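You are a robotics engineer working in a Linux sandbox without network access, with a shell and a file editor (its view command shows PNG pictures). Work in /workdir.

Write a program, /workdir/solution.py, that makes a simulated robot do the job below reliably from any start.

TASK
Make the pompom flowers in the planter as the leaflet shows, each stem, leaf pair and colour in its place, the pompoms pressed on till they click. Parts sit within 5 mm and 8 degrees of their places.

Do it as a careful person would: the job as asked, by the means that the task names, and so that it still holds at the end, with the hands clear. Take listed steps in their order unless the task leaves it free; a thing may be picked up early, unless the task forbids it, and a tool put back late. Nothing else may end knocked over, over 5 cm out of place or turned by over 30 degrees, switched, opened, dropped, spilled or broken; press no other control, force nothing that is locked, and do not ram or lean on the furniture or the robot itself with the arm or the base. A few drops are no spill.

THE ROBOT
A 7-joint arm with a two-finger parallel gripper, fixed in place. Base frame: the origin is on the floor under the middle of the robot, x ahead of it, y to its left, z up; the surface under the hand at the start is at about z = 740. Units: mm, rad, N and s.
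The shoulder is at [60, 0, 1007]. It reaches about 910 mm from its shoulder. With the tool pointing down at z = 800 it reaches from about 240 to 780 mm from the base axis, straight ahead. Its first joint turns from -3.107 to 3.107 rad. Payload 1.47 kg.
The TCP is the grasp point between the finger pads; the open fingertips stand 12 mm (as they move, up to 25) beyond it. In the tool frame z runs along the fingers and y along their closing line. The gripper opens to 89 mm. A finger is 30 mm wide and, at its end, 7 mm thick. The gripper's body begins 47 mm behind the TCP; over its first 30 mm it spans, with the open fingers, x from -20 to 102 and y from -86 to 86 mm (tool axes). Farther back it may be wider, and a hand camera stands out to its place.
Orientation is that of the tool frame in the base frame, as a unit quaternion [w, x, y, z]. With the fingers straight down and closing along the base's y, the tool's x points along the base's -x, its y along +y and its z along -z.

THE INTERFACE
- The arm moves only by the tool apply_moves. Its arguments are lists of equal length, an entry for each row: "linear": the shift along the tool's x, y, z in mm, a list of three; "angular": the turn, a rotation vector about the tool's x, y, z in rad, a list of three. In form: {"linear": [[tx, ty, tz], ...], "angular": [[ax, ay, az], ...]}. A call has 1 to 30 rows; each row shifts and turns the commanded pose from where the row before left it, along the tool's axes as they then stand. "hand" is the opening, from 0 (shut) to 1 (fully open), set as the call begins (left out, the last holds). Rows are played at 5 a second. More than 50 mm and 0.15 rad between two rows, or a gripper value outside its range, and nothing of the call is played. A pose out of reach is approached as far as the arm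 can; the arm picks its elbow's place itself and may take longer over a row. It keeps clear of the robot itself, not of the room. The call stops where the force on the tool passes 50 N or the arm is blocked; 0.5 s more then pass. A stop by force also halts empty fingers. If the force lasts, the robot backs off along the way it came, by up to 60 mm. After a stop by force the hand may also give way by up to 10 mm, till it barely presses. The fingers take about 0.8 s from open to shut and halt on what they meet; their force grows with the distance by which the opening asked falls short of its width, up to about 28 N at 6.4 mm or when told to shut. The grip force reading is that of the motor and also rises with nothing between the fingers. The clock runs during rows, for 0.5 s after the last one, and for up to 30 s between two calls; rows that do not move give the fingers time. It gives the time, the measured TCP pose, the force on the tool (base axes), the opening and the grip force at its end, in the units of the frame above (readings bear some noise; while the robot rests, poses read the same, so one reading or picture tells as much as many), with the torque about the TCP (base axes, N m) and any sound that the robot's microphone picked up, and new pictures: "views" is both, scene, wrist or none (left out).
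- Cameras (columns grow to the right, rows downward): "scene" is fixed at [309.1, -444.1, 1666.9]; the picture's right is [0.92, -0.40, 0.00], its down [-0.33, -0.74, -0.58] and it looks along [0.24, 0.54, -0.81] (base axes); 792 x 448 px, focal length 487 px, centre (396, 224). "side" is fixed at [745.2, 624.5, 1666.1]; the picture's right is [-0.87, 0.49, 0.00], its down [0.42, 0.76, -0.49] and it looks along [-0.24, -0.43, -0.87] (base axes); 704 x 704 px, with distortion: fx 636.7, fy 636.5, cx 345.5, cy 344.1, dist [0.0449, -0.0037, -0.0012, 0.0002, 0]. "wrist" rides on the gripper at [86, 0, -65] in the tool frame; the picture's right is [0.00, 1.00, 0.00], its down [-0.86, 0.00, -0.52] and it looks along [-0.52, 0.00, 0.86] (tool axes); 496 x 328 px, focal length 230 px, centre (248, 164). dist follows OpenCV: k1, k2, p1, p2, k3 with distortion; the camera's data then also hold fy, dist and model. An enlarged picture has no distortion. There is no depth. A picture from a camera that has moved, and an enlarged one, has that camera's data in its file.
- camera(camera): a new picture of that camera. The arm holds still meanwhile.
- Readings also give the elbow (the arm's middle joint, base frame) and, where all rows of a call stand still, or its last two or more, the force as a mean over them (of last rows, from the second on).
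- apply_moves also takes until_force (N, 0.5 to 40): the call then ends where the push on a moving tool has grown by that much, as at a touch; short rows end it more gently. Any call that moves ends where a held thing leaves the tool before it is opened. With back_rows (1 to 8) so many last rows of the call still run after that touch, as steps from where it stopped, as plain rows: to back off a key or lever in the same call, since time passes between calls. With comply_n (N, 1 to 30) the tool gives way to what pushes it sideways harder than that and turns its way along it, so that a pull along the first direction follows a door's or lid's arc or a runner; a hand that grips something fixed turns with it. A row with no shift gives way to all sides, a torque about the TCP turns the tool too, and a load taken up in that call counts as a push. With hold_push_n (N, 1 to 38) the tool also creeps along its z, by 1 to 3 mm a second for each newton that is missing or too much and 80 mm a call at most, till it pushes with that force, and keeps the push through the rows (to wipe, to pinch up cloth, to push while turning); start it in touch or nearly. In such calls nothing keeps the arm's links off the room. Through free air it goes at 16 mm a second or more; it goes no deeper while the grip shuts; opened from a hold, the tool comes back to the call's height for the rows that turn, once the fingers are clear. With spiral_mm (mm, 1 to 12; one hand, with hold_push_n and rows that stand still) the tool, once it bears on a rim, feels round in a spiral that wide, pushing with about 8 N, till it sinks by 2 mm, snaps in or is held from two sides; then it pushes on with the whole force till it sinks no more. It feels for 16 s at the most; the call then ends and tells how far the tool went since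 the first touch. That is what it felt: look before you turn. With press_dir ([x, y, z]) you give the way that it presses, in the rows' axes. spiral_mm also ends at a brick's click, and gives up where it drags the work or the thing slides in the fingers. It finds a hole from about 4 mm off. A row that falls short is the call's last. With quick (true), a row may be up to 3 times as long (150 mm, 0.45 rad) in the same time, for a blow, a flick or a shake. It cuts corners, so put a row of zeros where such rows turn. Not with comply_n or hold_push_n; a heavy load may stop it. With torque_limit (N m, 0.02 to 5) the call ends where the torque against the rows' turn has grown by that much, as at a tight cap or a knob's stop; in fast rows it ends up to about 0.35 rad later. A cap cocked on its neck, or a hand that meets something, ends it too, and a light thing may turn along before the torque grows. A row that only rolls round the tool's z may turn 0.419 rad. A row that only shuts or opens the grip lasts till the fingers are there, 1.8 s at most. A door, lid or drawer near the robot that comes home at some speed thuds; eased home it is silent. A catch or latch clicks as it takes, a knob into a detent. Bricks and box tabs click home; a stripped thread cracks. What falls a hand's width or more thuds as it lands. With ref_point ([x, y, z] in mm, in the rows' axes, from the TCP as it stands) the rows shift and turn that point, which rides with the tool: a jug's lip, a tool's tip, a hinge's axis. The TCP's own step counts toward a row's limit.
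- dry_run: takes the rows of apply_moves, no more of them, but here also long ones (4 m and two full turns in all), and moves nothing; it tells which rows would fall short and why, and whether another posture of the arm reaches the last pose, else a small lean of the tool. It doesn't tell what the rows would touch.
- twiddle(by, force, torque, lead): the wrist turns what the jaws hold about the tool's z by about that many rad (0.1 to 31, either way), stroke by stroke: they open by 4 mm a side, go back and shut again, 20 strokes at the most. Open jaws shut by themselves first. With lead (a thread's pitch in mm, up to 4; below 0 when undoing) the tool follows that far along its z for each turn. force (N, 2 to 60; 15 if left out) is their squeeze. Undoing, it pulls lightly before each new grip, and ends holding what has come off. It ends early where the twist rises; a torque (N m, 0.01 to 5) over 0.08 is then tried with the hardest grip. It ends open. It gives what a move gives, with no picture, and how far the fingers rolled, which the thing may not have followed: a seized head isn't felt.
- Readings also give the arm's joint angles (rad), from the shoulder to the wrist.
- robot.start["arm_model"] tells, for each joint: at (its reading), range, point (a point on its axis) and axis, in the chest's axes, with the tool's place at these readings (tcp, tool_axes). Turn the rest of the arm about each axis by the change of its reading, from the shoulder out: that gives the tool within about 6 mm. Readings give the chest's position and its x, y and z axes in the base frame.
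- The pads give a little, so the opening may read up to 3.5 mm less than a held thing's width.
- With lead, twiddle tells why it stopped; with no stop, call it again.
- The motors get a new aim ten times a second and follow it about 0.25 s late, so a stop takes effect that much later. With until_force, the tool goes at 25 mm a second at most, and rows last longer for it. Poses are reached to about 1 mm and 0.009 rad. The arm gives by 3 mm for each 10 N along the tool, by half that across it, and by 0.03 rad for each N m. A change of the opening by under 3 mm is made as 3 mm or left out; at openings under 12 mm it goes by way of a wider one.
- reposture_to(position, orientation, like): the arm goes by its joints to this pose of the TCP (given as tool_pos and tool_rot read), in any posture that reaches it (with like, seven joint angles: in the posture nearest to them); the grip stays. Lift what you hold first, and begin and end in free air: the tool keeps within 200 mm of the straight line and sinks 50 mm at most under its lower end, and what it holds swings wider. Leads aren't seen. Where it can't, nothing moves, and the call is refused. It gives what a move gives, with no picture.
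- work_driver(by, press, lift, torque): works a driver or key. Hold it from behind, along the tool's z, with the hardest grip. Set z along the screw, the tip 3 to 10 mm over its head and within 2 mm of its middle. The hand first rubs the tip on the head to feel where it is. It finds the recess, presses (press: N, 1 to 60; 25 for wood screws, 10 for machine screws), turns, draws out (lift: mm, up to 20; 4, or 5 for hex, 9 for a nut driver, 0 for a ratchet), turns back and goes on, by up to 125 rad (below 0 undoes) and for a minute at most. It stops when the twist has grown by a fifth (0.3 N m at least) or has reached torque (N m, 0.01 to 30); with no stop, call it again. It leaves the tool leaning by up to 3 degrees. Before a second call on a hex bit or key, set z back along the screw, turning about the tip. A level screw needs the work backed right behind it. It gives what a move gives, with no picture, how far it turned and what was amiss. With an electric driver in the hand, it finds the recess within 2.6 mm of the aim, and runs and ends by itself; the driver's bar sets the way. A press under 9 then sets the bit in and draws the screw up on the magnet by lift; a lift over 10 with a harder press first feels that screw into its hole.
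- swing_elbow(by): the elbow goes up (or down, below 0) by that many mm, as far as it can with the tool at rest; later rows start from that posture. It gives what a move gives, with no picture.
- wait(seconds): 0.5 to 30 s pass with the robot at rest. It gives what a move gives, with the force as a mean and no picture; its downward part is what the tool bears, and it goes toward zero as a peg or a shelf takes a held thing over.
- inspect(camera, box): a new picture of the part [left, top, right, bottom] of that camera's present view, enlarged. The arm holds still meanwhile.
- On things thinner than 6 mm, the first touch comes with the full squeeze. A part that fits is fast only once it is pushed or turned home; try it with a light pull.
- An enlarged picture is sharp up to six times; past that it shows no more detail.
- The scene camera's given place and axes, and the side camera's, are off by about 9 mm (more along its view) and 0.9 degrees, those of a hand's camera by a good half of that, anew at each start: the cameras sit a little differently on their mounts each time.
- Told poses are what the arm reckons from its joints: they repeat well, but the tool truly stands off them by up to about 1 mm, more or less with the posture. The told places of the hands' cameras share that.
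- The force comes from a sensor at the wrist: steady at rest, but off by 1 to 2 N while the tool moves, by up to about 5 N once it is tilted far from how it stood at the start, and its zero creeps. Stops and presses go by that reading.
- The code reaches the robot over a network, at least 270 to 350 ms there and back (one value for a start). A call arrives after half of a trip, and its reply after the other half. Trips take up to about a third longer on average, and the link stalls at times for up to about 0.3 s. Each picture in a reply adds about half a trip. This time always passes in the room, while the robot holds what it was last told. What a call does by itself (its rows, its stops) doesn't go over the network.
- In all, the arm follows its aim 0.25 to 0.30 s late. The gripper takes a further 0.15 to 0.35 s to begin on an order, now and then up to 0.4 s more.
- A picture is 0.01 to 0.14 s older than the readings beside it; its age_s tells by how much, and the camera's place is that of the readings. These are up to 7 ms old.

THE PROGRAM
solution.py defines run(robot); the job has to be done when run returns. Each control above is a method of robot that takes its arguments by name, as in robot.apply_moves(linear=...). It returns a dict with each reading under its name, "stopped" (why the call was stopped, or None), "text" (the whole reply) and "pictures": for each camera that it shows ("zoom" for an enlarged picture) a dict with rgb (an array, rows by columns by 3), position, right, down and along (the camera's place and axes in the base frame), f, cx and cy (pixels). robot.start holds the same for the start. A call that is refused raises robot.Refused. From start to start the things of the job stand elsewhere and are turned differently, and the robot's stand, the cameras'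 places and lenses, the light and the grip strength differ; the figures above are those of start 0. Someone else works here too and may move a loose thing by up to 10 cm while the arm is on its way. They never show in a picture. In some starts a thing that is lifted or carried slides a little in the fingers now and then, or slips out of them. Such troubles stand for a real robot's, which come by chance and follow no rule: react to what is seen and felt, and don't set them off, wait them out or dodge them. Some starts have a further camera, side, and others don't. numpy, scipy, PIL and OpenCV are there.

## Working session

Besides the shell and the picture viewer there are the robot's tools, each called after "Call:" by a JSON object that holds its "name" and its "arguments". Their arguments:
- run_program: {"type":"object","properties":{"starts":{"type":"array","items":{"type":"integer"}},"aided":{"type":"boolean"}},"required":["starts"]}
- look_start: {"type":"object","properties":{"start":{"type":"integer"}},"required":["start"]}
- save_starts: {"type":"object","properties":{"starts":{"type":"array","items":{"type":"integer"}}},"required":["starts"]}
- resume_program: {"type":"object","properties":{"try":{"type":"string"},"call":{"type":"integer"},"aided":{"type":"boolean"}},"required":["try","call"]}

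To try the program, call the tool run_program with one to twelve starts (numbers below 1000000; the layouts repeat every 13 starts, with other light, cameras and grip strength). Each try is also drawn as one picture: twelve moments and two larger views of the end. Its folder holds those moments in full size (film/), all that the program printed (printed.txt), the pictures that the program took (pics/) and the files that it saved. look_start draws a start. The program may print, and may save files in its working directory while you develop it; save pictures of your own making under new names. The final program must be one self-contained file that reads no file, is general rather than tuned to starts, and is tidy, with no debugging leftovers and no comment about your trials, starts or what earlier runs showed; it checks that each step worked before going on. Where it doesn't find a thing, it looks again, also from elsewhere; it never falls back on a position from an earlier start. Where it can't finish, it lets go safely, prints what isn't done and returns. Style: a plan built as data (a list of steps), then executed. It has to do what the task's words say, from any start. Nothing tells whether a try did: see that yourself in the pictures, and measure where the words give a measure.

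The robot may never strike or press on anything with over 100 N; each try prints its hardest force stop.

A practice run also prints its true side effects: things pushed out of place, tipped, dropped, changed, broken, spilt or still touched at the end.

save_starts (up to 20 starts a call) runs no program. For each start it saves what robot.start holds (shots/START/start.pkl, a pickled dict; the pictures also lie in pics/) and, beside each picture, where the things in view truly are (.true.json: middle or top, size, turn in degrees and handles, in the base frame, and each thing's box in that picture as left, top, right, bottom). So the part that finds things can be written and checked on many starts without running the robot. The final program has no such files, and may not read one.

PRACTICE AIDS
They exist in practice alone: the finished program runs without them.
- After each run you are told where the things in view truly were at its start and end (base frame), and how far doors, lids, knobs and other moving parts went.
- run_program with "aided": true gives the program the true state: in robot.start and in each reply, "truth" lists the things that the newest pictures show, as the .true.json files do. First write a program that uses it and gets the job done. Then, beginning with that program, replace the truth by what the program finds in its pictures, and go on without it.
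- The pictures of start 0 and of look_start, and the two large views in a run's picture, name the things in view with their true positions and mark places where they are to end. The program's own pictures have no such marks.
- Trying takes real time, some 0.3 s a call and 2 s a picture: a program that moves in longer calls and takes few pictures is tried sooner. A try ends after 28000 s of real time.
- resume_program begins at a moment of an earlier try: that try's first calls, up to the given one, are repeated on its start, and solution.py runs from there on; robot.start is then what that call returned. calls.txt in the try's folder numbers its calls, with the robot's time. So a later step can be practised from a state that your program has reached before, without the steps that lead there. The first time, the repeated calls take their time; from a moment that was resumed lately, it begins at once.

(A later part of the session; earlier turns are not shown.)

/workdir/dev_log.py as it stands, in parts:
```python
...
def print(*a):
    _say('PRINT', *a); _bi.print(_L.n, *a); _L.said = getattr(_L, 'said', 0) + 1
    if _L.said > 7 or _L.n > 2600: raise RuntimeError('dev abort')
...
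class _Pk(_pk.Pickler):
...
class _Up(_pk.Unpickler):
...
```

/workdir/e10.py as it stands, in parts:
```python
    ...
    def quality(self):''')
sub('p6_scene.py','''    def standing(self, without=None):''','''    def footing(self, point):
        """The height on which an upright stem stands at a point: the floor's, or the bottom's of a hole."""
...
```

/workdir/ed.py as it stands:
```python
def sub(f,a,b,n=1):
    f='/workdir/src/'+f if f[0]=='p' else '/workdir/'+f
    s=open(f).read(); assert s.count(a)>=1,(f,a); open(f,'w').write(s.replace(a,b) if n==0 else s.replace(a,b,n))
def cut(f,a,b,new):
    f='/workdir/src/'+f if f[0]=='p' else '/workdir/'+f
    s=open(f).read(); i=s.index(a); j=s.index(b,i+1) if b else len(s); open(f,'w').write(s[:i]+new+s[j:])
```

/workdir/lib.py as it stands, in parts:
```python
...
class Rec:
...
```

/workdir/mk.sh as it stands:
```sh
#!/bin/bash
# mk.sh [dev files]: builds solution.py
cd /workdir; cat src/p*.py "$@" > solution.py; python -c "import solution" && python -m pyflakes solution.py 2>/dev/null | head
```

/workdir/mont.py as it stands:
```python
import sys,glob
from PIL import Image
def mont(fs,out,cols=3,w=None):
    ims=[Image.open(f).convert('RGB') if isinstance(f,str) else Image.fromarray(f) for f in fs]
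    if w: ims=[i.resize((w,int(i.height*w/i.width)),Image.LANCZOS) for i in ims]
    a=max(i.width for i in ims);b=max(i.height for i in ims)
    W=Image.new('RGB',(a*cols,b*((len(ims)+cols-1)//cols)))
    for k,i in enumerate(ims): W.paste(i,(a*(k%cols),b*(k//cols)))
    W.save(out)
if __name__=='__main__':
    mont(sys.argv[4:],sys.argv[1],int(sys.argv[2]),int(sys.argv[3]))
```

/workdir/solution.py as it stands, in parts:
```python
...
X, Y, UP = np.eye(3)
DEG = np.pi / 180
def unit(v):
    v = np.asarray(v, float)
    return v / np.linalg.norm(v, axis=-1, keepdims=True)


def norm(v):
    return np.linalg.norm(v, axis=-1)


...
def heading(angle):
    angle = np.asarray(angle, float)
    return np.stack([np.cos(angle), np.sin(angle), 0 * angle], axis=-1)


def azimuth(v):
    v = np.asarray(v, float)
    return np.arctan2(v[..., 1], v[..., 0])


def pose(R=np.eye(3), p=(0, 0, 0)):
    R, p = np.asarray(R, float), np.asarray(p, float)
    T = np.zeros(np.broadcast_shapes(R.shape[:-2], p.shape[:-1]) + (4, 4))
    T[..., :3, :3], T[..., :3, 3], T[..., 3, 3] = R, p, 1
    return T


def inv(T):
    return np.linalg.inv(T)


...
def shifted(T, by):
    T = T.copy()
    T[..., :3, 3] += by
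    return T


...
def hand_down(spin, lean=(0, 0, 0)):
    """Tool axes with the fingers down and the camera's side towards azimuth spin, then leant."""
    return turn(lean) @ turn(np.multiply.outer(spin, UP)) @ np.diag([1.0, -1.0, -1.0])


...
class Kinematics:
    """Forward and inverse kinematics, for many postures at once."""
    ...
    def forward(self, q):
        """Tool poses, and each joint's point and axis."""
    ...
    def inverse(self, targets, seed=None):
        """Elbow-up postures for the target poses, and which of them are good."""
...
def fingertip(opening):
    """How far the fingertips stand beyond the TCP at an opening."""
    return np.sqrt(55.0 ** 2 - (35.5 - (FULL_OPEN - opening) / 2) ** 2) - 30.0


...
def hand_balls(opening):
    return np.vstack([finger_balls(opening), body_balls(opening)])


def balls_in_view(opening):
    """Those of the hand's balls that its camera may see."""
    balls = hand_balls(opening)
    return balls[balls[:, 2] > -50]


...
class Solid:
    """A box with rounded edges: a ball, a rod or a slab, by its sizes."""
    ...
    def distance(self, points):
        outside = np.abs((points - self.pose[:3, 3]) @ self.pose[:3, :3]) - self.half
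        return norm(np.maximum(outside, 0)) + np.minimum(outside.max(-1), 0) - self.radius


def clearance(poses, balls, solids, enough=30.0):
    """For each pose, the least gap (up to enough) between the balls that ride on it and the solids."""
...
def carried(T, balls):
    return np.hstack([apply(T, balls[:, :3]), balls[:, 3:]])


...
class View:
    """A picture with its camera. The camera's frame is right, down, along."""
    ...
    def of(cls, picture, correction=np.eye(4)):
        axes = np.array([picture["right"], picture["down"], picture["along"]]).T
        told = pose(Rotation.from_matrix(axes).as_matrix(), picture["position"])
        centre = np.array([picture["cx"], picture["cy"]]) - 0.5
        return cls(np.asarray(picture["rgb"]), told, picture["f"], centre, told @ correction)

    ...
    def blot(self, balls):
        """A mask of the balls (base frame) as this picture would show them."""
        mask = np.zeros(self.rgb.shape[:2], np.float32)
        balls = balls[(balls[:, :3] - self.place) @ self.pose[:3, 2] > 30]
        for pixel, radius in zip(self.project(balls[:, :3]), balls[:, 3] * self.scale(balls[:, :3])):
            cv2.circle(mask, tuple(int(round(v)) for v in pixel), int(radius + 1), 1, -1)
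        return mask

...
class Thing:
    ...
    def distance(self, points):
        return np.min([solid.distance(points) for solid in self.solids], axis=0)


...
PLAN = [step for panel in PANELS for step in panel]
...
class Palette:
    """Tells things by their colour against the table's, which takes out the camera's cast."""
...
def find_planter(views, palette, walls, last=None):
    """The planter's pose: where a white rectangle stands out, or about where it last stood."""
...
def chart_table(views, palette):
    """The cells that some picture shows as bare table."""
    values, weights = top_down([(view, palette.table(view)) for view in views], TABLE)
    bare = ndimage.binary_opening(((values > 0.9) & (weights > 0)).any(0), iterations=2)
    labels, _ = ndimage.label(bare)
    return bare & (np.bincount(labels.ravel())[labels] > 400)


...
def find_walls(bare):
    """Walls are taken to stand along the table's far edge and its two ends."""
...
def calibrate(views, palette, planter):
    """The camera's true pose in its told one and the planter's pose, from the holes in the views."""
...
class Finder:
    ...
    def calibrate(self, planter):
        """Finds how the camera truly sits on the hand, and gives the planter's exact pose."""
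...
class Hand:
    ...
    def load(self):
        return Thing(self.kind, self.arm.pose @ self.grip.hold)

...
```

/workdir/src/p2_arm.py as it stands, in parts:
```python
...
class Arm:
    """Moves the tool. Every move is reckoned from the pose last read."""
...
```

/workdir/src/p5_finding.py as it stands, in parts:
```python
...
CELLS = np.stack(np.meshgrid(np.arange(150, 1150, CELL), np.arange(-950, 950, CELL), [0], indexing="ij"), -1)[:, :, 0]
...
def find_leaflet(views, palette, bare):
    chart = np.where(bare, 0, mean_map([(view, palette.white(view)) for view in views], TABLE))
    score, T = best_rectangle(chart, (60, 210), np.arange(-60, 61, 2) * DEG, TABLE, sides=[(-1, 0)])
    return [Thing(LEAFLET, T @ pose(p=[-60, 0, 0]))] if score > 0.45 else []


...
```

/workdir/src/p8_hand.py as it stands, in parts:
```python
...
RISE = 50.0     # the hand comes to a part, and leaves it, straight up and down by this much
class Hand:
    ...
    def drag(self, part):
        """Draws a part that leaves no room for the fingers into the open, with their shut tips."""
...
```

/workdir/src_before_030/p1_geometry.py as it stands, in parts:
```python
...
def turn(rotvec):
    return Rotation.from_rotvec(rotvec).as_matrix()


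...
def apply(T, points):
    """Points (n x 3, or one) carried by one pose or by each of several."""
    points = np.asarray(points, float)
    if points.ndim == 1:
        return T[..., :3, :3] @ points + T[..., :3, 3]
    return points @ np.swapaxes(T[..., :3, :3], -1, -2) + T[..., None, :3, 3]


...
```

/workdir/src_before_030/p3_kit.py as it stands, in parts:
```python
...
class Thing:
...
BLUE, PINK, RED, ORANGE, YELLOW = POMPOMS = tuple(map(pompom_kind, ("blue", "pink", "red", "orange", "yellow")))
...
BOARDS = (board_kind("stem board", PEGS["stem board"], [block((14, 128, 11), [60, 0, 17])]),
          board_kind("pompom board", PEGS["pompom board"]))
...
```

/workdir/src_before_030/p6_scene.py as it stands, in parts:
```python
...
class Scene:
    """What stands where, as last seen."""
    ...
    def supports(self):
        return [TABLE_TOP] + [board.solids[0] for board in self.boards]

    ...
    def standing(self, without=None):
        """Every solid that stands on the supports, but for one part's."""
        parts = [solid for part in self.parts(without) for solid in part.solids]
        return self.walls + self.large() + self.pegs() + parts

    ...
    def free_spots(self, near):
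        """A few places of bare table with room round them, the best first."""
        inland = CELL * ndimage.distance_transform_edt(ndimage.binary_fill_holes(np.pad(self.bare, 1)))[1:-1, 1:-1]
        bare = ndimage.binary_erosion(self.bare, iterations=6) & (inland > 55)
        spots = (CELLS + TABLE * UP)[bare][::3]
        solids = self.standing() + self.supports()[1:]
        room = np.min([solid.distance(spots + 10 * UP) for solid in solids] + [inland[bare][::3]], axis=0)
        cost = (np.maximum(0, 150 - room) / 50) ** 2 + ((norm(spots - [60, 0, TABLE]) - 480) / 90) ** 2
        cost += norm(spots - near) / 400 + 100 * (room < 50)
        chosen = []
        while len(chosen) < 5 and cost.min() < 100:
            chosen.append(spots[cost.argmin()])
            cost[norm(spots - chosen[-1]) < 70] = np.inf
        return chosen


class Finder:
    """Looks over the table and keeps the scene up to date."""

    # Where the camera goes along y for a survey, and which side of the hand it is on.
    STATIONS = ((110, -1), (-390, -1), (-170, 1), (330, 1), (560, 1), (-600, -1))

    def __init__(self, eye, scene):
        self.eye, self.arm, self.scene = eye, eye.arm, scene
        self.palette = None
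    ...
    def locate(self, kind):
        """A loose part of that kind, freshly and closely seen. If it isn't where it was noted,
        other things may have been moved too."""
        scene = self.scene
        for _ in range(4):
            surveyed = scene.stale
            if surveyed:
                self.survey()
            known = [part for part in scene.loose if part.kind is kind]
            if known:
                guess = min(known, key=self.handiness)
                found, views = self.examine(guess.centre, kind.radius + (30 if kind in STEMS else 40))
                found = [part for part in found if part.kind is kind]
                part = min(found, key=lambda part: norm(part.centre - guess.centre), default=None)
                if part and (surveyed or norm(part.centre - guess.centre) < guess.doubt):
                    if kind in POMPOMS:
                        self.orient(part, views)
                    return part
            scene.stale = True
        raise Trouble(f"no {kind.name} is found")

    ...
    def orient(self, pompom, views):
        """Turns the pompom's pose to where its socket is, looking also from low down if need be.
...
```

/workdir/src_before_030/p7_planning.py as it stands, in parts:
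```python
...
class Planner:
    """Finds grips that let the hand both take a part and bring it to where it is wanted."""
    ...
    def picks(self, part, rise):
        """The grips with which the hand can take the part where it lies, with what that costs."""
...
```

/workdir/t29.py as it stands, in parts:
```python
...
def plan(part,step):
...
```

```bash
cd /workdir && cat > t84.py <<'E'
exec(open('solution.py').read())
import pickle
np.set_printoptions(precision=2,suppress=True,linewidth=170)
st=pickle.load(open('shots/7/start.pkl','rb')); k=Kinematics(st)
print('shoulder',k.shoulder, 'range',np.array(st['arm_model']['range']).T)
c=np.array([720,-562,761.]); az=azimuth(c-k.shoulder); print('dist',norm(c-k.shoulder))
wall=Solid(pose(p=[600,-584-50,1000]),(600,50,600)); table=Solid(pose(p=[600,0,690]),(600,900,50))
out=np.cross(heading(az),UP)
for what,op,pt,tipoff in(('touch top',0,c+21*UP,fingertip(0)),('grip',50,c,fingertip(40)-8)):
  for lean in (45,55,60,66,72,78):
    row=[]
    for daz in(0,-15,-30):
        o=np.cross(heading(az+daz*DEG),UP)
        R=hand_down(az+daz*DEG,lean*DEG*o); T=pose(R,pt-tipoff*R[:,2]+(12*UP if op==0 else 0))
        q,g=k.inverse(T); q2,g2=k.inverse(shifted(T,50*UP)); miss=norm((k.forward(q)[0][0]-T)[:3,3])
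        row.append('%s/%s el %.2f miss %3.0f wall %3.0f table %3.0f'%(int(g[0]),int(g2[0]),q[0,3],miss,clearance(T,hand_balls(op),[wall])[0],clearance(T,hand_balls(op),[table])[0]))
    print(what,lean,' | '.join(row))
E
python3 t84.py 2>&1 | cut -c1-220; grep -n "^def find_walls" -A28 solution.py; grep -n "    def standing" -B22 -A14 solution.py
```

```text
shoulder [  60.1   -0.1 1007.1] range [[-3.05 -2.02 -3.05 -0.05 -3.05 -1.66 -3.05]
 [ 3.05  2.06  3.05  3.16  3.05  3.11  3.05]]
dist 900.9799276343507
touch top 45 1/1 el 0.94 miss   0 wall   1 table  30 | 1/1 el 0.85 miss   0 wall   2 table  30 | 0/1 el 0.49 miss   0 wall   3 table  30
touch top 55 1/1 el 1.07 miss   0 wall  12 table  30 | 1/1 el 0.98 miss   0 wall  11 table  30 | 1/1 el 0.77 miss   0 wall  12 table  30
touch top 60 1/1 el 1.09 miss   0 wall  12 table  30 | 1/1 el 1.07 miss   0 wall  12 table  30 | 1/1 el 0.81 miss   0 wall  13 table  30
touch top 66 0/0 el 1.07 miss   0 wall  13 table  30 | 1/1 el 1.05 miss   0 wall  13 table  30 | 1/1 el 0.83 miss   0 wall  14 table  30
touch top 72 0/0 el 1.01 miss   0 wall  14 table  30 | 1/0 el 0.92 miss   0 wall  15 table  30 | 1/1 el 0.85 miss   0 wall  16 table  30
touch top 78 0/0 el 0.89 miss   0 wall  15 table  17 | 0/0 el 0.81 miss   1 wall  16 table  17 | 1/1 el 0.86 miss   0 wall  17 table  17
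grip 45 1/1 el 0.78 miss   0 wall -13 table   6 | 1/1 el 0.67 miss   0 wall  -8 table   6 | 0/0 el 0.62 miss  15 wall  -3 table   6
grip 55 1/1 el 0.91 miss   0 wall -11 table   5 | 1/1 el 0.82 miss   0 wall  -7 table   5 | 1/1 el 0.54 miss   0 wall  -2 table   5
grip 60 1/1 el 0.91 miss   0 wall -11 table   5 | 1/1 el 0.90 miss   0 wall  -7 table   5 | 1/1 el 0.61 miss   0 wall  -1 table   5
grip 66 0/0 el 0.87 miss   0 wall -10 table   4 | 1/1 el 0.88 miss   0 wall  -6 table   4 | 1/1 el 0.64 miss   0 wall   0 table   4
grip 72 0/0 el 0.75 miss   0 wall  -9 table  -5 | 0/1 el 0.81 miss   0 wall  -5 table  -5 | 1/1 el 0.66 miss   0 wall   1 table  -5
grip 78 0/0 el 0.45 miss  36 wall  -8 table -18 | 0/1 el 0.83 miss   1 wall  -4 table -18 | 1/1 el 0.65 miss   0 wall   2 table -18
1100:def find_walls(bare):
1101-    """Walls are taken to stand along the table's far edge and its two ends."""
1102-    middle, size, angle = cv2.minAreaRect(CELLS[bare][:, :2].astype(np.float32))
1103-    walls = []
1104-    for k in range(4):
1105-        R = turn((angle + 90 * k) * DEG * UP)
1106-        if R[0, 0] > -0.7:
1107-            walls.append(Solid(pose(R, np.r_[middle, TABLE] + (size[k % 2] / 2 + 200) * R[:, 0]), (200, 2000, 2000)))
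1108-    return walls
1109-
1110-
1111-# ---------------------------------------------------------------- the planter's holes
1112-
1113-def find_hole(view, palette, place, reach):
1114-    """The pixel of the middle of the dark hole nearest to a place on the planter, or None."""
1115-    scale, pixel = view.scale(place), view.project(place)
1116-    span = (reach + 2 * HOLE_RADIUS) * scale
1117-    fine = max(1.0, 5 / scale)
1118-    offsets = np.stack(np.meshgrid(*[np.arange(-span, span, 1 / fine)] * 2), -1)
1119-    light = sample(view.rgb.mean(-1).astype(np.float32), pixel + offsets)
1120-    dark = (light < 0.62 * np.percentile(light, 70)) & (sample(palette.green(view), pixel + offsets) < 0.5)
1121-    labels, count = ndimage.label(ndimage.binary_fill_holes(ndimage.binary_opening(dark, iterations=2)))
1122-    area = np.pi * (HOLE_RADIUS * scale * fine) ** 2 * -view.ray(pixel)[2]
1123-    found = []
1124-    for label in range(1, count + 1):
1125-        blob = labels == label
1126-        if 0.55 * area < blob.sum() < 1.5 * area and blob[1:-1, 1:-1].sum() == blob.sum():
1127-            middle = offsets[blob].mean(0)
1128-            if norm(offsets[blob] - middle).max() < 1.35 * HOLE_RADIUS * scale:
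1406-        """The solids that may hide a part."""
1407-        return self.blocks() + [solid for thing in self.leaflet for solid in thing.solids]
1408-
1409-    def floor(self, points):
1410-        """The height of the surface under each point. What is at an edge lies beside it, not on top."""
1411-        heights = []
1412-        for solid in self.supports()[1:] + self.blocks():
1413-            top = solid.corners[:, 2].max()
1414-            column = replace(solid, half=(*solid.half[:2], np.inf))
1415-            over = (column.distance(points) < -3) & (points[..., 2] > top - 8)
1416-            heights.append(np.where(over, top, TABLE))
1417-        return np.max(heights, axis=0)
1418-
1419-    def footing(self, point):
1420-        """The height on which an upright stem stands at a point: the floor's, or the bottom's of a hole."""
1421-        bottoms = [apply(self.planter, [[HOLE_PITCH * hole, 0, -HOLE_DEPTH] for hole in range(-2, 3)])]
1422-        bottoms += [apply(board.pose, RAIL_HOLES) for board in self.boards if board.kind is BOARDS[0]]
1423-        return next((z for x, y, z in np.vstack(bottoms) if norm(point[:2] - [x, y]) < 8), self.floor(point))
1424-
1425-    def pegs(self):
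1426-        return [solid for board in self.boards for solid in board.solids[-2 * len(PEGS[board.kind.name]):]]
1427-
1428:    def standing(self, without=None):
1429-        """Every solid that stands on the supports, but for one part's."""
1430-        parts = [solid for part in self.parts(without) for solid in part.solids]
1431-        return self.walls + self.large() + self.pegs() + parts
1432-
1433-    def solids(self):
1434-        return self.supports() + self.standing()
1435-
1436-    def free_spots(self, near):
1437-        """A few places of bare table with room round them, the best first."""
1438-        inland = CELL * ndimage.distance_transform_edt(ndimage.binary_fill_holes(np.pad(self.bare, 1)))[1:-1, 1:-1]
1439-        bare = ndimage.binary_erosion(self.bare, iterations=6) & (inland > 55)
1440-        spots = (CELLS + TABLE * UP)[bare][::3]
1441-        solids = self.standing() + self.supports()[1:]
1442-        room = np.min([solid.distance(spots + 10 * UP) for solid in solids] + [inland[bare][::3]], axis=0)
```

```bash
cd /workdir && grep -n "^def chart_table" -B4 -A16 solution.py; grep -n "^class Scene" -A24 solution.py; cat res.py | head -30; cat > s410.py <<'E'
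from lib import *
import json
def pics(run):
    out=[]
    for f in sorted(glob.glob(run+'/pics/*.json'),key=lambda f:int(os.path.basename(f).split('_')[0])):
        if ('wrist' in f or 'zoom' in f) and not f.endswith('true.json'):
            d=json.load(open(f)); d['file']=f[:-5]+'.png'; out.append(d)
    return out
_z=unit([-0.52,0,0.86]); MOUNT=pose(np.array([Y,np.cross(_z,Y),_z]).T,[86,0,-65])
def view(d,C=np.eye(4)):
    v=View.of({**d,'rgb':np.array(Image.open(d['file']).convert('RGB'))},C)
    v.blind=v.blot(carried(v.told@inv(MOUNT),balls_in_view(89)+[0,0,0,2])); return v
def rebuild(run):
    P=pics(run)[2:]; k=next(i for i,d in enumerate(P) if 'zoom' in d['file'])
    W=[view(d) for d in P[:k]]; pal=Palette(W[:4]); bare=chart_table(W[:4],pal); walls=find_walls(bare)
    pl=find_planter(W,pal,walls,None); C,pl=calibrate([view(d) for d in P[k:k+8]],pal,pl)
    return P,pal,C,pl
E
cat > t85.py <<'E'
from s410 import *
P,pal,C,pl=rebuild('runs/037_start410'); print(C[:3,3],pl[:3,3]); pickle.dump((C,pl),open('c410.pkl','wb'))
W=[d for d in P if 'wrist' in d['file']]
groups=[];last=-99
for d in W:
    n=int(os.path.basename(d['file']).split('_')[0])
    if n-last>10: groups.append([])
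    groups[-1].append(d); last=n
for g in [g for g in groups if len(g)>=4][-4:]:
    V=[view(d,C) for d in g]; bare=chart_table(V,pal); walls=find_walls(bare)
    print(os.path.basename(g[0]['file']),len(g),'ball centre to walls',[round(float(w.distance(np.array([720,-562,761.]))),1) for w in walls])
E
python3 t85.py 2>&1 | tail | cut -c1-200
```

```text
1082-    choices = [Thing(kind, T @ pose(turn(yaw * UP))) for kind in BOARDS for yaw in (0, np.pi)]
1083-    return max(choices, key=lambda board: peg_contrast(board, *sights[0]))
1084-
1085-
1086:def chart_table(views, palette):
1087-    """The cells that some picture shows as bare table."""
1088-    values, weights = top_down([(view, palette.table(view)) for view in views], TABLE)
1089-    bare = ndimage.binary_opening(((values > 0.9) & (weights > 0)).any(0), iterations=2)
1090-    labels, _ = ndimage.label(bare)
1091-    return bare & (np.bincount(labels.ravel())[labels] > 400)
1092-
1093-
1094-def find_leaflet(views, palette, bare):
1095-    chart = np.where(bare, 0, mean_map([(view, palette.white(view)) for view in views], TABLE))
1096-    score, T = best_rectangle(chart, (60, 210), np.arange(-60, 61, 2) * DEG, TABLE, sides=[(-1, 0)])
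1097-    return [Thing(LEAFLET, T @ pose(p=[-60, 0, 0]))] if score > 0.45 else []
1098-
1099-
1100-def find_walls(bare):
1101-    """Walls are taken to stand along the table's far edge and its two ends."""
1102-    middle, size, angle = cv2.minAreaRect(CELLS[bare][:, :2].astype(np.float32))
1367:class Scene:
1368-    """What stands where, as last seen."""
1369-
1370-    def __init__(self):
1371-        self.planter = None     # its pose
1372-        self.boards, self.leaflet, self.walls = [], [], []
1373-        self.bare = None        # the cells that are bare table
1374-        self.loose = []
1375-        self.unhandy = []       # parts as they lay when they couldn't be mounted from there
1376-        self.planted = {}       # step: the pose of its part in the planter's frame
1377-        self.stale = True       # things may be anywhere
1378-
1379-    def planter_moved(self, seen_at):
1380-        return norm(apply(seen_at, PLANTER.points) - apply(self.planter, PLANTER.points)).max() > 4
1381-
1382-    def planted_part(self, step):
1383-        return Thing(step.kind, self.planter @ self.planted[step])
1384-
1385-    def planted_parts(self):
1386-        return [self.planted_part(step) for step in self.planted]
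1387-
1388-    def parts(self, but=None):
1389-        """All the parts that aren't in the hand, but for one."""
1390-        return [part for part in self.loose + self.planted_parts()
1391-                if but is None or part.kind is not but.kind or norm(part.centre - but.centre) > 12]
"""res.py RUN N [dev files]: builds solution.py with the state saved at or before call N"""
import sys,subprocess
exec(open('/workdir/lib.py').read())
R=Rec(sys.argv[1]);n=max(k for k in R.states if k<=int(sys.argv[2]))
open('/workdir/dev_state.py','w').write('_STATE = %r\n'%R.states[n])
subprocess.run(['./mk.sh','dev_log.py','dev_state.py']+sys.argv[3:]);print('resume at call',n)
[-3.09  0.11 -3.11] [496.08  33.31 790.  ]
1931_wrist.png 4 ball centre to walls [1272.0, 13.0, 270.0]
1986_wrist.png 4 ball centre to walls [1272.0, 13.0, 270.0]
2033_wrist.png 5 ball centre to walls [270.1, 1274.3, 14.9]
2081_wrist.png 4 ball centre to walls [1272.0, 13.0, 270.0]
```

```bash
cd /workdir
python3 - <<'E'
from ed import *
sub('p6_scene.py','''    def planted_part(self, step):
''','''    def set_back_walls(self, part):
        """The walls are charted on the safe side; a part that lies against one shows where it is."""
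        for wall in self.walls:
            overlap = -wall.distance(part.points).min()
            wall.pose = shifted(wall.pose, np.clip(overlap - 2, 0, 15) * wall.pose[:3, 0])

    def planted_part(self, step):
''')
sub('p6_scene.py','''                    if kind in POMPOMS:
                        self.orient(part, views)
''','''                    scene.set_back_walls(part)
                    if kind in POMPOMS:
                        self.orient(part, views)
''')
E
cat > t86.py <<'E'
from s410 import *
import copy
C,pl=pickle.load(open('c410.pkl','rb')); P=pics('runs/037_start410')[2:]
W=[d for d in P if 'wrist' in d['file']]; pal=Palette([view(d) for d in W[:4]]); V=[view(d,C) for d in W[-4:]]
sc=Scene(); sc.planter=pl; sc.bare=chart_table(V,pal); walls=find_walls(sc.bare); sc.leaflet=find_leaflet(V,pal,sc.bare)
sc.boards=[Thing(BOARDS[1],pose(turn(-90*DEG*UP),[616,-240,740]))]
others=[Thing(PINK,pose(p=[488,-299,746])),Thing(RED,pose(p=[609,-246,746]))]
class Rb: start=pickle.load(open('shots/7/start.pkl','rb'))
arm=Arm(Rb,sc.solids); plan=Planner(arm,sc)
for x,y in ((760,-562),(720,-562),(690,-562),(650,-562),(560,-562),(450,-562),(330,-562),(700,-545)):
  for fix in (0,1):
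    sc.walls=copy.deepcopy(walls); part=Thing(ORANGE,pose(p=[x,y,741])); sc.loose=others+[part]
    if fix: sc.set_back_walls(part)
    pk=plan.picks(part,RISE)
    try: T,sh=plan.drag(part); d='drag tip %s z %s shift %s'%((apply(T,fingertip(0)*UP)-part.centre).round(),T[:3,2],sh.round())
    except Trouble as e: d='no drag'
    print(x,y,'fix',fix,'picks',len(pk),d)
E
python3 t86.py 2>&1 | tail -20 | cut -c1-200
```

```text
760 -562 fix 0 picks 0 no drag
760 -562 fix 1 picks 0 no drag
720 -562 fix 0 picks 0 no drag
720 -562 fix 1 picks 0 drag tip [ 4. -6. 35.] z [ 0.43 -0.75 -0.5 ] shift [ 0. 60.  0.]
690 -562 fix 0 picks 0 no drag
690 -562 fix 1 picks 0 drag tip [ 4. -6. 35.] z [ 0.43 -0.75 -0.5 ] shift [ 0. 60.  0.]
650 -562 fix 0 picks 0 no drag
650 -562 fix 1 picks 3 drag tip [ 0. -7. 35.] z [-0.   -0.87 -0.5 ] shift [ 0. 60.  0.]
560 -562 fix 0 picks 0 no drag
560 -562 fix 1 picks 5 drag tip [ 0. -7. 35.] z [-0.   -0.87 -0.5 ] shift [ 0. 60.  0.]
450 -562 fix 0 picks 0 no drag
450 -562 fix 1 picks 5 drag tip [-5. -5. 35.] z [-0.61 -0.61 -0.5 ] shift [ 0. 60.  0.]
330 -562 fix 0 picks 0 no drag
330 -562 fix 1 picks 2 drag tip [-5. -5. 35.] z [-0.61 -0.61 -0.5 ] shift [ 0. 60.  0.]
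700 -545 fix 0 picks 9 drag tip [  4. -16.  28.] z [ 0.43 -0.75 -0.5 ] shift [ 0. 60.  0.]
700 -545 fix 1 picks 9 drag tip [  4. -16.  28.] z [ 0.43 -0.75 -0.5 ] shift [ 0. 60.  0.]
```

```bash
cd /workdir && sed -n 51,200p dev_log.py | cut -c1-220; awk '$2>2640 && $2<2780 && $4=="camera"' runs/037_start410/calls.txt | tr '\n' ';'; cat lg.sh
```

```text
    if isinstance(x, float): return '%.2f' % x
    if type(x).__name__ == 'Step': return '%s@%d' % (x.kind.name, x.hole)
    if callable(x): return 'f'
    return str(x)[:60]
def _trace(cls, names):
    for name in names.split():
        if not hasattr(cls, name): continue
        def wrap_(f, name=name):
            @_ft.wraps(f)
            def g(self, *a, **k):
                t0 = _tm.process_time(); n0 = _L.n
                try: r = f(self, *a, **k)
                except Exception as e:
                    _say(name, *map(_d, a), 'RAISED', repr(e)[:150]); raise
                _say(name, *map(_d, a), '->', _d(r), '(from %d, cpu %.1f)' % (n0, _tm.process_time() - t0)); return r
            return g
        setattr(cls, name, wrap_(getattr(cls, name)))
_view_of = Eye.view_of
def _vo(self, picture):
    v = _view_of(self, picture); v.n = _L.n
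    if _L.rec: _pk.dump(('view', dict(n=_L.n, told=v.told, f=v.f, centre=v.centre, pose=v.pose, tool=self.arm.pose, opening=self.arm.opening, load=self.arm.load), None), _L.rec); _L.rec.flush()
    return v
Eye.view_of = _vo
_refit = Finder.refit
def _rf(self, part, views, reach, trust, **o):
    f = _refit(self, part, views, reach, trust, **o)
    if (len(views) == 1 or part.kind is LEAF) and trust[0] != 4:
        new = Thing(part.kind, f.pose)
        _say('    refit%d' % len(views), 'share %.2f len %.0f' % (f.share, f.length), 'q %.2f' % f.quality, 'moved', new.centre - part.centre, 'turned', rotvec(f.pose[:3, :3] @ part.pose[:3, :3].T) / DEG, _d(new))
    return f
Finder.refit = _rf
import io as _io, base64 as _b64, zlib as _zl
_OBJ = [*STEMS, LEAF, *POMPOMS, PLANTER, LEAFLET, *BOARDS, *PLAN]
_CLS = dict(Thing=Thing, Solid=Solid, Palette=Palette)
class _Pk(_pk.Pickler):
    def persistent_id(self, o):
        for k, c in _CLS.items():
            if o is c: return k
        return next((i for i, x in enumerate(_OBJ) if x is o), None)
class _Up(_pk.Unpickler):
    def persistent_load(self, i): return _CLS[i] if isinstance(i, str) else _OBJ[i]
def _save(b):
    if not _L.rec or b.hand.kind: return
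    f = _io.BytesIO(); _Pk(f).dump((b.scene.__dict__, b.eye.correction, b.finder.palette, b.finder.surveys, b.clicked))
    _pk.dump(('state', dict(n=_L.n, data=_b64.b85encode(_zl.compress(f.getvalue()))), None), _L.rec); _L.rec.flush()
_STATE = None
_init = Builder.__init__
def _bi2(self, robot):
    _init(self, robot); _L.builder = self
    if _STATE:
        d, self.eye.correction, self.finder.palette, self.finder.surveys, self.clicked = _Up(_io.BytesIO(_zl.decompress(_b64.b85decode(_STATE)))).load()
        self.scene.__dict__.update(d); self.scene.unhandy = list(d.get("unhandy", [])); self.arm.square_up = lambda T: self.arm.__dict__.pop("square_up")
        work = self.work_through
        self.work_through = lambda steps: all(map(self.done, steps)) and len(steps) < len(PLAN) or work(steps)
Builder.__init__ = _bi2
_adv = Builder.advance
def _ad(self, step):
    _save(self); _say('== advance', _d(step), 'turn %.1f' % (self.yaw_error(step) / DEG) if step.kind is LEAF and step in self.scene.planted else ''); return _adv(self, step)
Builder.advance = _ad
_loc = Finder.locate
def _lo(self, kind):
    _save(_L.builder); return _loc(self, kind)
Finder.locate = _lo
_trace(Finder, 'survey calibrate examine locate orient inspect check_row find_planter_again planter_in_place')
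_trace(Planner, 'choose drag')
if 'Hand' in globals():
    _trace(Hand, 'take lay_down rearrange free')
    _gauge = Hand.gauge
    def _ga(self, view):
        felt = self.felt; _gauge(self, view)
        if self.felt is not felt: _say('SLID', (self.felt - felt)[:3, 3], _d(self.load))
    Hand.gauge = _ga
    _trace(Builder, 'lower press aim')
_run = run
def run(robot, record=True):
    _L.out = open('log.txt', 'w'); t0 = _tm.time()
    try: _run(_Proxy(robot, record))
    except Exception:
        _say(_tb.format_exc()); _bi.print(_tb.format_exc()[-300:] if 'dev abort' not in _tb.format_exc() else 'dev abort')
        if not record: raise
    _save(_L.builder); _bi.print('turns', sum(_L.builder.turns.values()), 'calls', _L.n, 'pics', _L.pics, 'sim %.0f real %.0f cpu %.0f' % (_L.t, _tm.time() - t0, _tm.process_time()))
1112 2677.3 s camera;1118 2684.1 s camera;1124 2693.4 s camera;1130 2700.0 s camera;1165 2779.1 s camera;#!/bin/bash
# lg.sh run from to [pattern to drop]
awk -v a=$2 -v b=$3 '$1>=a && $1<=b' runs/$1/log.txt | grep -v "${4:-refit[23]\|examine\|orient\|planter_in_place.*True\|inspect.*True\| do .*None}" | sed -E 's/choose \[.*\] f [0-9.]+ /choose /; s/(rearrange <[^>]*>) \[.*\] (->|RAISED)/\1 \2/; s/stopped in row [0-9]+: the force on the tool changed by as much as was asked; the commanded pose now lies on the r[a-z ]*/touch/; s/, cpu 0\.[0-9]\)/)/; s/ +/ /g' | cut -c1-${W:-190}
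```

```bash
cd /workdir && cat > st410.py <<'E'
exec(open('s410.py').read().replace('from lib import *',open('lib.py').read()))
C,pl=pickle.load(open('c410.pkl','rb')); P=pics('runs/037_start410')[2:]
W=[d for d in P if 'wrist' in d['file']]; pal=Palette([view(d) for d in W[:4]]); V=[view(d,C) for d in W[-4:]]
sc=Scene(); sc.planter=pl@pose(turn(np.pi*UP*(pl[:3,0]@-Y<0))); sc.bare=chart_table(V,pal); sc.walls=find_walls(sc.bare); sc.leaflet=find_leaflet(V,pal,sc.bare)
sc.planted={s:s.place for s in PLAN[:11]}
exec(open('dev_log.py').read())
f=_io.BytesIO(); _Pk(f).dump((sc.__dict__,C,pal,5,set(PLAN[9:11])))
open('dev_state.py','w').write('_STATE = %r\n'%_b64.b85encode(_zl.compress(f.getvalue())))
E
python3 st410.py 2>&1 | tail -3; ./mk.sh dev_log.py dev_state.py; python3 -c "import ast;ast.parse(open('solution.py').read())" && wc -l solution.py
```

```text
2486 solution.py
```

Call:
{"name": "resume_program", "arguments": {"try": "037_start410", "call": 1112, "aided": true}}

```text
start 410: the program ran to its end; ended at 3581 s after 346 calls; force stops 0; side effects: none; picture: runs/038_start410/film.png
truly, at the start (base frame, mm): wooden planter middle [497.0, 33.0, 765.0], turned 173.0 degrees; medium stem middle [556.0, 306.0, 807.0], turned -80.0 degrees; leaf pair middle [543.0, 359.0, 756.0], turned -10.0 degrees; long stem middle [721.0, 337.0, 823.0], turned -80.0 degrees; leaf pair middle [612.0, 442.0, 756.0], turned -126.0 degrees; short stem middle [666.0, 327.0, 790.0], turned -80.0 degrees; long stem middle [501.0, 296.0, 823.0], turned -80.0 degrees; leaf pair middle [499.0, 451.0, 756.0], turned -89.0 degrees; medium stem middle [611.0, 317.0, 807.0], turned -80.0 degrees; leaf pair middle [673.0, 271.0, 750.0], turned 35.0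 degrees; pompom head middle [749.0, -201.0, 766.0], turned 98.0 degrees; pompom head middle [488.0, -299.0, 766.0], turned 143.0 degrees; pompom head middle [778.0, -55.0, 761.0], turned 108.0 degrees; pompom head middle [609.0, -246.0, 766.0], turned 148.0 degrees; pompom head middle [627.0, -449.0, 761.0], turned 145.0 degrees; pompom board middle [616.0, -240.0, 750.0], turned -90.0 degrees
truly, at the end (base frame, mm): wooden planter middle [497.0, 33.0, 765.0], turned 173.0 degrees; medium stem middle [374.0, 48.0, 827.0], turned -96.0 degrees; leaf pair middle [436.0, 40.0, 847.0], turned 138.0 degrees; long stem middle [559.0, 25.0, 843.0], turned -98.0 degrees; leaf pair middle [559.0, 25.0, 847.0], turned 138.0 degrees; short stem middle [497.0, 33.0, 810.0], turned -98.0 degrees; long stem middle [436.0, 40.0, 843.0], turned -30.0 degrees; leaf pair middle [374.0, 48.0, 834.0], turned -152.0 degrees; medium stem middle [620.0, 17.0, 827.0], turned -117.0 degrees; leaf pair middle [620.0, 17.0, 834.0], turned -151.0 degrees; pompom head middle [374.0, 48.0, 895.0], turned 51.0 degrees; pompom head middle [436.0, 40.0, 928.0], turned 167.0 degrees; pompom head middle [497.0, 33.0, 862.0], turned -148.0 degrees; pompom head middle [559.0, 25.0, 928.0], turned -159.0 degrees; pompom head middle [620.0, 17.0, 895.0], turned -140.0 degrees
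346 All five flowers are built.
turns 0 calls 346 pics 118 sim 3581 real 555 cpu 43
```

```bash
cd /workdir; W=150 ./lg.sh 038_start410 0 200 'refit\|examine\|orient\|planter_in_place.*True\|inspect.*True\| do .*None\|choose' | head -36
```

```text
 7 2685 free -> None (from 1)
 41 2741 check_row -> None (from 35, cpu 2.3)
 47 2754 inspect orange pompom@2 [V43 V45 V47] -> False (from 47)
 47 2754 survey -> None (from 7, cpu 6.9)
 47 2754 == advance orange pompom@2 
 54 2774 locate orange pompom -> <orange pompom [ 719.4 -561.6 759.1] tilt 118.6 err[-0.6 0.4 -1.9] tilt 120> (from 47, cpu 1.3)
 54 2774 drag <orange pompom [ 719.4 -561.6 759.1] tilt 0.0 err[-0.6 0.4 -1.9] tilt 120> -> [[ 712.4 -549.5 805.9] [ 0. 60. 0.]] (from 54)
 62 2811 rearrange <orange pompom [ 719.4 -519.6 759.1] tilt 0.0 err[ 2.4 28.4 -1.9] tilt 90> -> None (from 54)
 62 2811 rearrange <orange pompom [ 719.4 -519.6 759.1] tilt 0.0 err[ 2.4 28.4 -1.9] tilt 90> -> None (from 54)
 104 2884 check_row -> None (from 98, cpu 2.5)
 110 2898 inspect orange pompom@2 [V106 V108 V110] -> False (from 110)
 110 2898 survey -> None (from 68, cpu 7.2)
 117 2915 locate orange pompom -> <orange pompom [ 716.7 -546.8 758.7] tilt 91.7 err[-0.3 1.2 -2.3] tilt 90> (from 62, cpu 8.7)
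 128 2950 take <orange pompom [ 716.7 -546.8 758.7] tilt 0.0 err[ -1.3 1.2 -51.3] tilt 91> <grip w40 o58 cost 2.8 at [-17.3 -0. 24.9] axis [ 87. 0. -5
 132 2986 ! [ 330.3 -389.3 770.3] F [-2.2, -0.5, -1.2] op 41.9 touch
 135 2992 lay_down -> None (from 128)
 135 2992 rearrange <orange pompom [ 716.7 -546.8 758.7] tilt 0.0 err[ 107.7 -300.8 -7.3] tilt 0> -> None (from 117)
 135 2992 rearrange <orange pompom [ 716.7 -546.8 758.7] tilt 0.0 err[ 107.7 -300.8 -7.3] tilt 0> -> None (from 117, cpu 1.2)
 145 3021 locate orange pompom -> <orange pompom [ 334.9 -394.8 760.2] tilt 92.0 err[-0.1 1.2 -0.8] tilt 90> (from 135)
 156 3061 take <orange pompom [ 334.9 -394.8 760.2] tilt 92.0 err[ -0.1 0.2 -50.8] tilt 90> <grip w40 o58 cost 1.3 at [-17.3 0. 20.8] axis [ 87. 0. -5
 160 3076 ! [ 342.6 -380.7 767.4] F [-1.6, 0.0, -0.5] op 41.2 touch
 163 3082 lay_down -> None (from 156)
 163 3082 rearrange <orange pompom [ 334.9 -394.8 760.2] tilt 92.0 err[-2.1 -9.8 0.2] tilt 0> -> None (from 145)
 179 3146 locate orange pompom -> <orange pompom [ 337.6 -383.2 759.9] tilt 0.0 err[ 0.6 1.8 -0.1] tilt 0> (from 163, cpu 1.2)
 192 3180 take <orange pompom [ 337.6 -383.2 759.9] tilt 0.0 err[ -0.4 -0.2 -51.1] tilt 1> <grip w40 o58 cost 0.7 at [ 0. -0. 26.8] axis [ -0. -0. -10
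 196 3188 aim orange pompom@2 V196 -> [[620.5 17.3 888.3] [ 0. -0. 1.]] (from 196)
 200 3196 ! [621.4 16.7 902.4] F [-1.0, -0.1, 0.2] op 40.9 touch
 200 3196 lower [620.5 17.3 888.3] [ 0. -0. 1.] 13.70 -> [12.63 True] (from 196)
```

```bash
cd /workdir && cat > t87.py <<'E'
exec(open('lib.py').read())
exec(open('dev_log.py').read())
import inspect,textwrap
src=open('src/p6_scene.py').read(); i=src.index('    def free_spots'); j=src.index('class Finder'); body=textwrap.dedent(src[i:j])
exec(body.replace('def free_spots','def new_spots').replace("cost += norm(spots - near) / 400","cost += (np.maximum(0, 220 - inland[bare][::3]) / 70) ** 2 + norm(spots - near) / 400"))
for s in (156,157,158,159,160,161,162,163,164,165,167,168):
    R=Rec(f'029_start{s}'); out=[]
    for want,near in ((9,[600,-300,760]),(5,[600,380,760])):
        for n in sorted(R.states):
            d=_Up(_io.BytesIO(_zl.decompress(_b64.b85decode(R.states[n])))).load()[0]
            if len(d['planted'])>=want and d['planter'] is not None: break
        sc=Scene(); sc.__dict__.update(d); so=sc.standing()+sc.supports()[1:]
        for f in (sc.free_spots,lambda p:new_spots(sc,p)):
            p=f(np.array(near,float))[0]; out.append('(%3.0f,%4.0f) room %3.0f'%(*p[:2],min(x.distance(p+10*UP) for x in so)))
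    _bi.print(s,'front x %.0f'%np.percentile(CELLS[sc.bare][:,0],0.3),'|',out[0],'->',out[1],'|',out[2],'->',out[3])
E
python3 t87.py 2>&1 | tail -14 | cut -c1-170
```

```text
156 front x 195 | (330,-400) room 135 -> (360,-415) room 117 | (340, 360) room 134 -> (335, 350) room 139
157 front x 200 | (325,-390) room 126 -> (340,-380) room 111 | (340, 355) room 136 -> (355, 340) room 121
158 front x 195 | (340,-385) room 139 -> (340,-415) room 142 | (355, 345) room 123 -> (345, 330) room 133
159 front x 195 | (360,-370) room 146 -> (375,-355) room 124 | (330, 415) room 130 -> (505, 220) room  87
160 front x 195 | (335,-390) room 134 -> (355,-385) room 114 | (375, 375) room 132 -> (350, 345) room 122
161 front x 195 | (335,-395) room 141 -> (350,-425) room 147 | (345, 360) room 136 -> (340, 345) room 141
162 front x 195 | (330,-400) room 129 -> (350,-430) room 129 | (335, 370) room 136 -> (335, 370) room 136
163 front x 200 | (340,-395) room 141 -> (365,-410) room 125 | (325, 365) room 128 -> (325, 350) room 131
164 front x 195 | (300,-450) room 106 -> (445, -30) room 102 | (325, 350) room 131 -> (325, 350) room 131
165 front x 195 | (305,-380) room 114 -> (465,-170) room  88 | (330, 370) room 124 -> (350, 350) room 105
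167 front x 195 | (310,-465) room 110 -> (520, 160) room 103 | (330, 360) room 131 -> (330, 360) room 131
168 front x 195 | (335,-385) room 136 -> (355,-380) room 116 | (330, 350) room 130 -> (350, 335) room 110
```

```bash
cd /workdir && ./mk.sh && cp solution.py final_candidate_5.py && diff final_candidate_4.py solution.py; grep -n "truth\|open(\|pickle" solution.py
```

```text
1381a1382,1387
>     def set_back_walls(self, part):
>         """The walls are charted on the safe side; a part that lies against one shows where it is."""
>         for wall in self.walls:
>             overlap = -wall.distance(part.points).min()
>             wall.pose = shifted(wall.pose, np.clip(overlap - 2, 0, 15) * wall.pose[:3, 0])
> 
1692a1699
>                     scene.set_back_walls(part)
```

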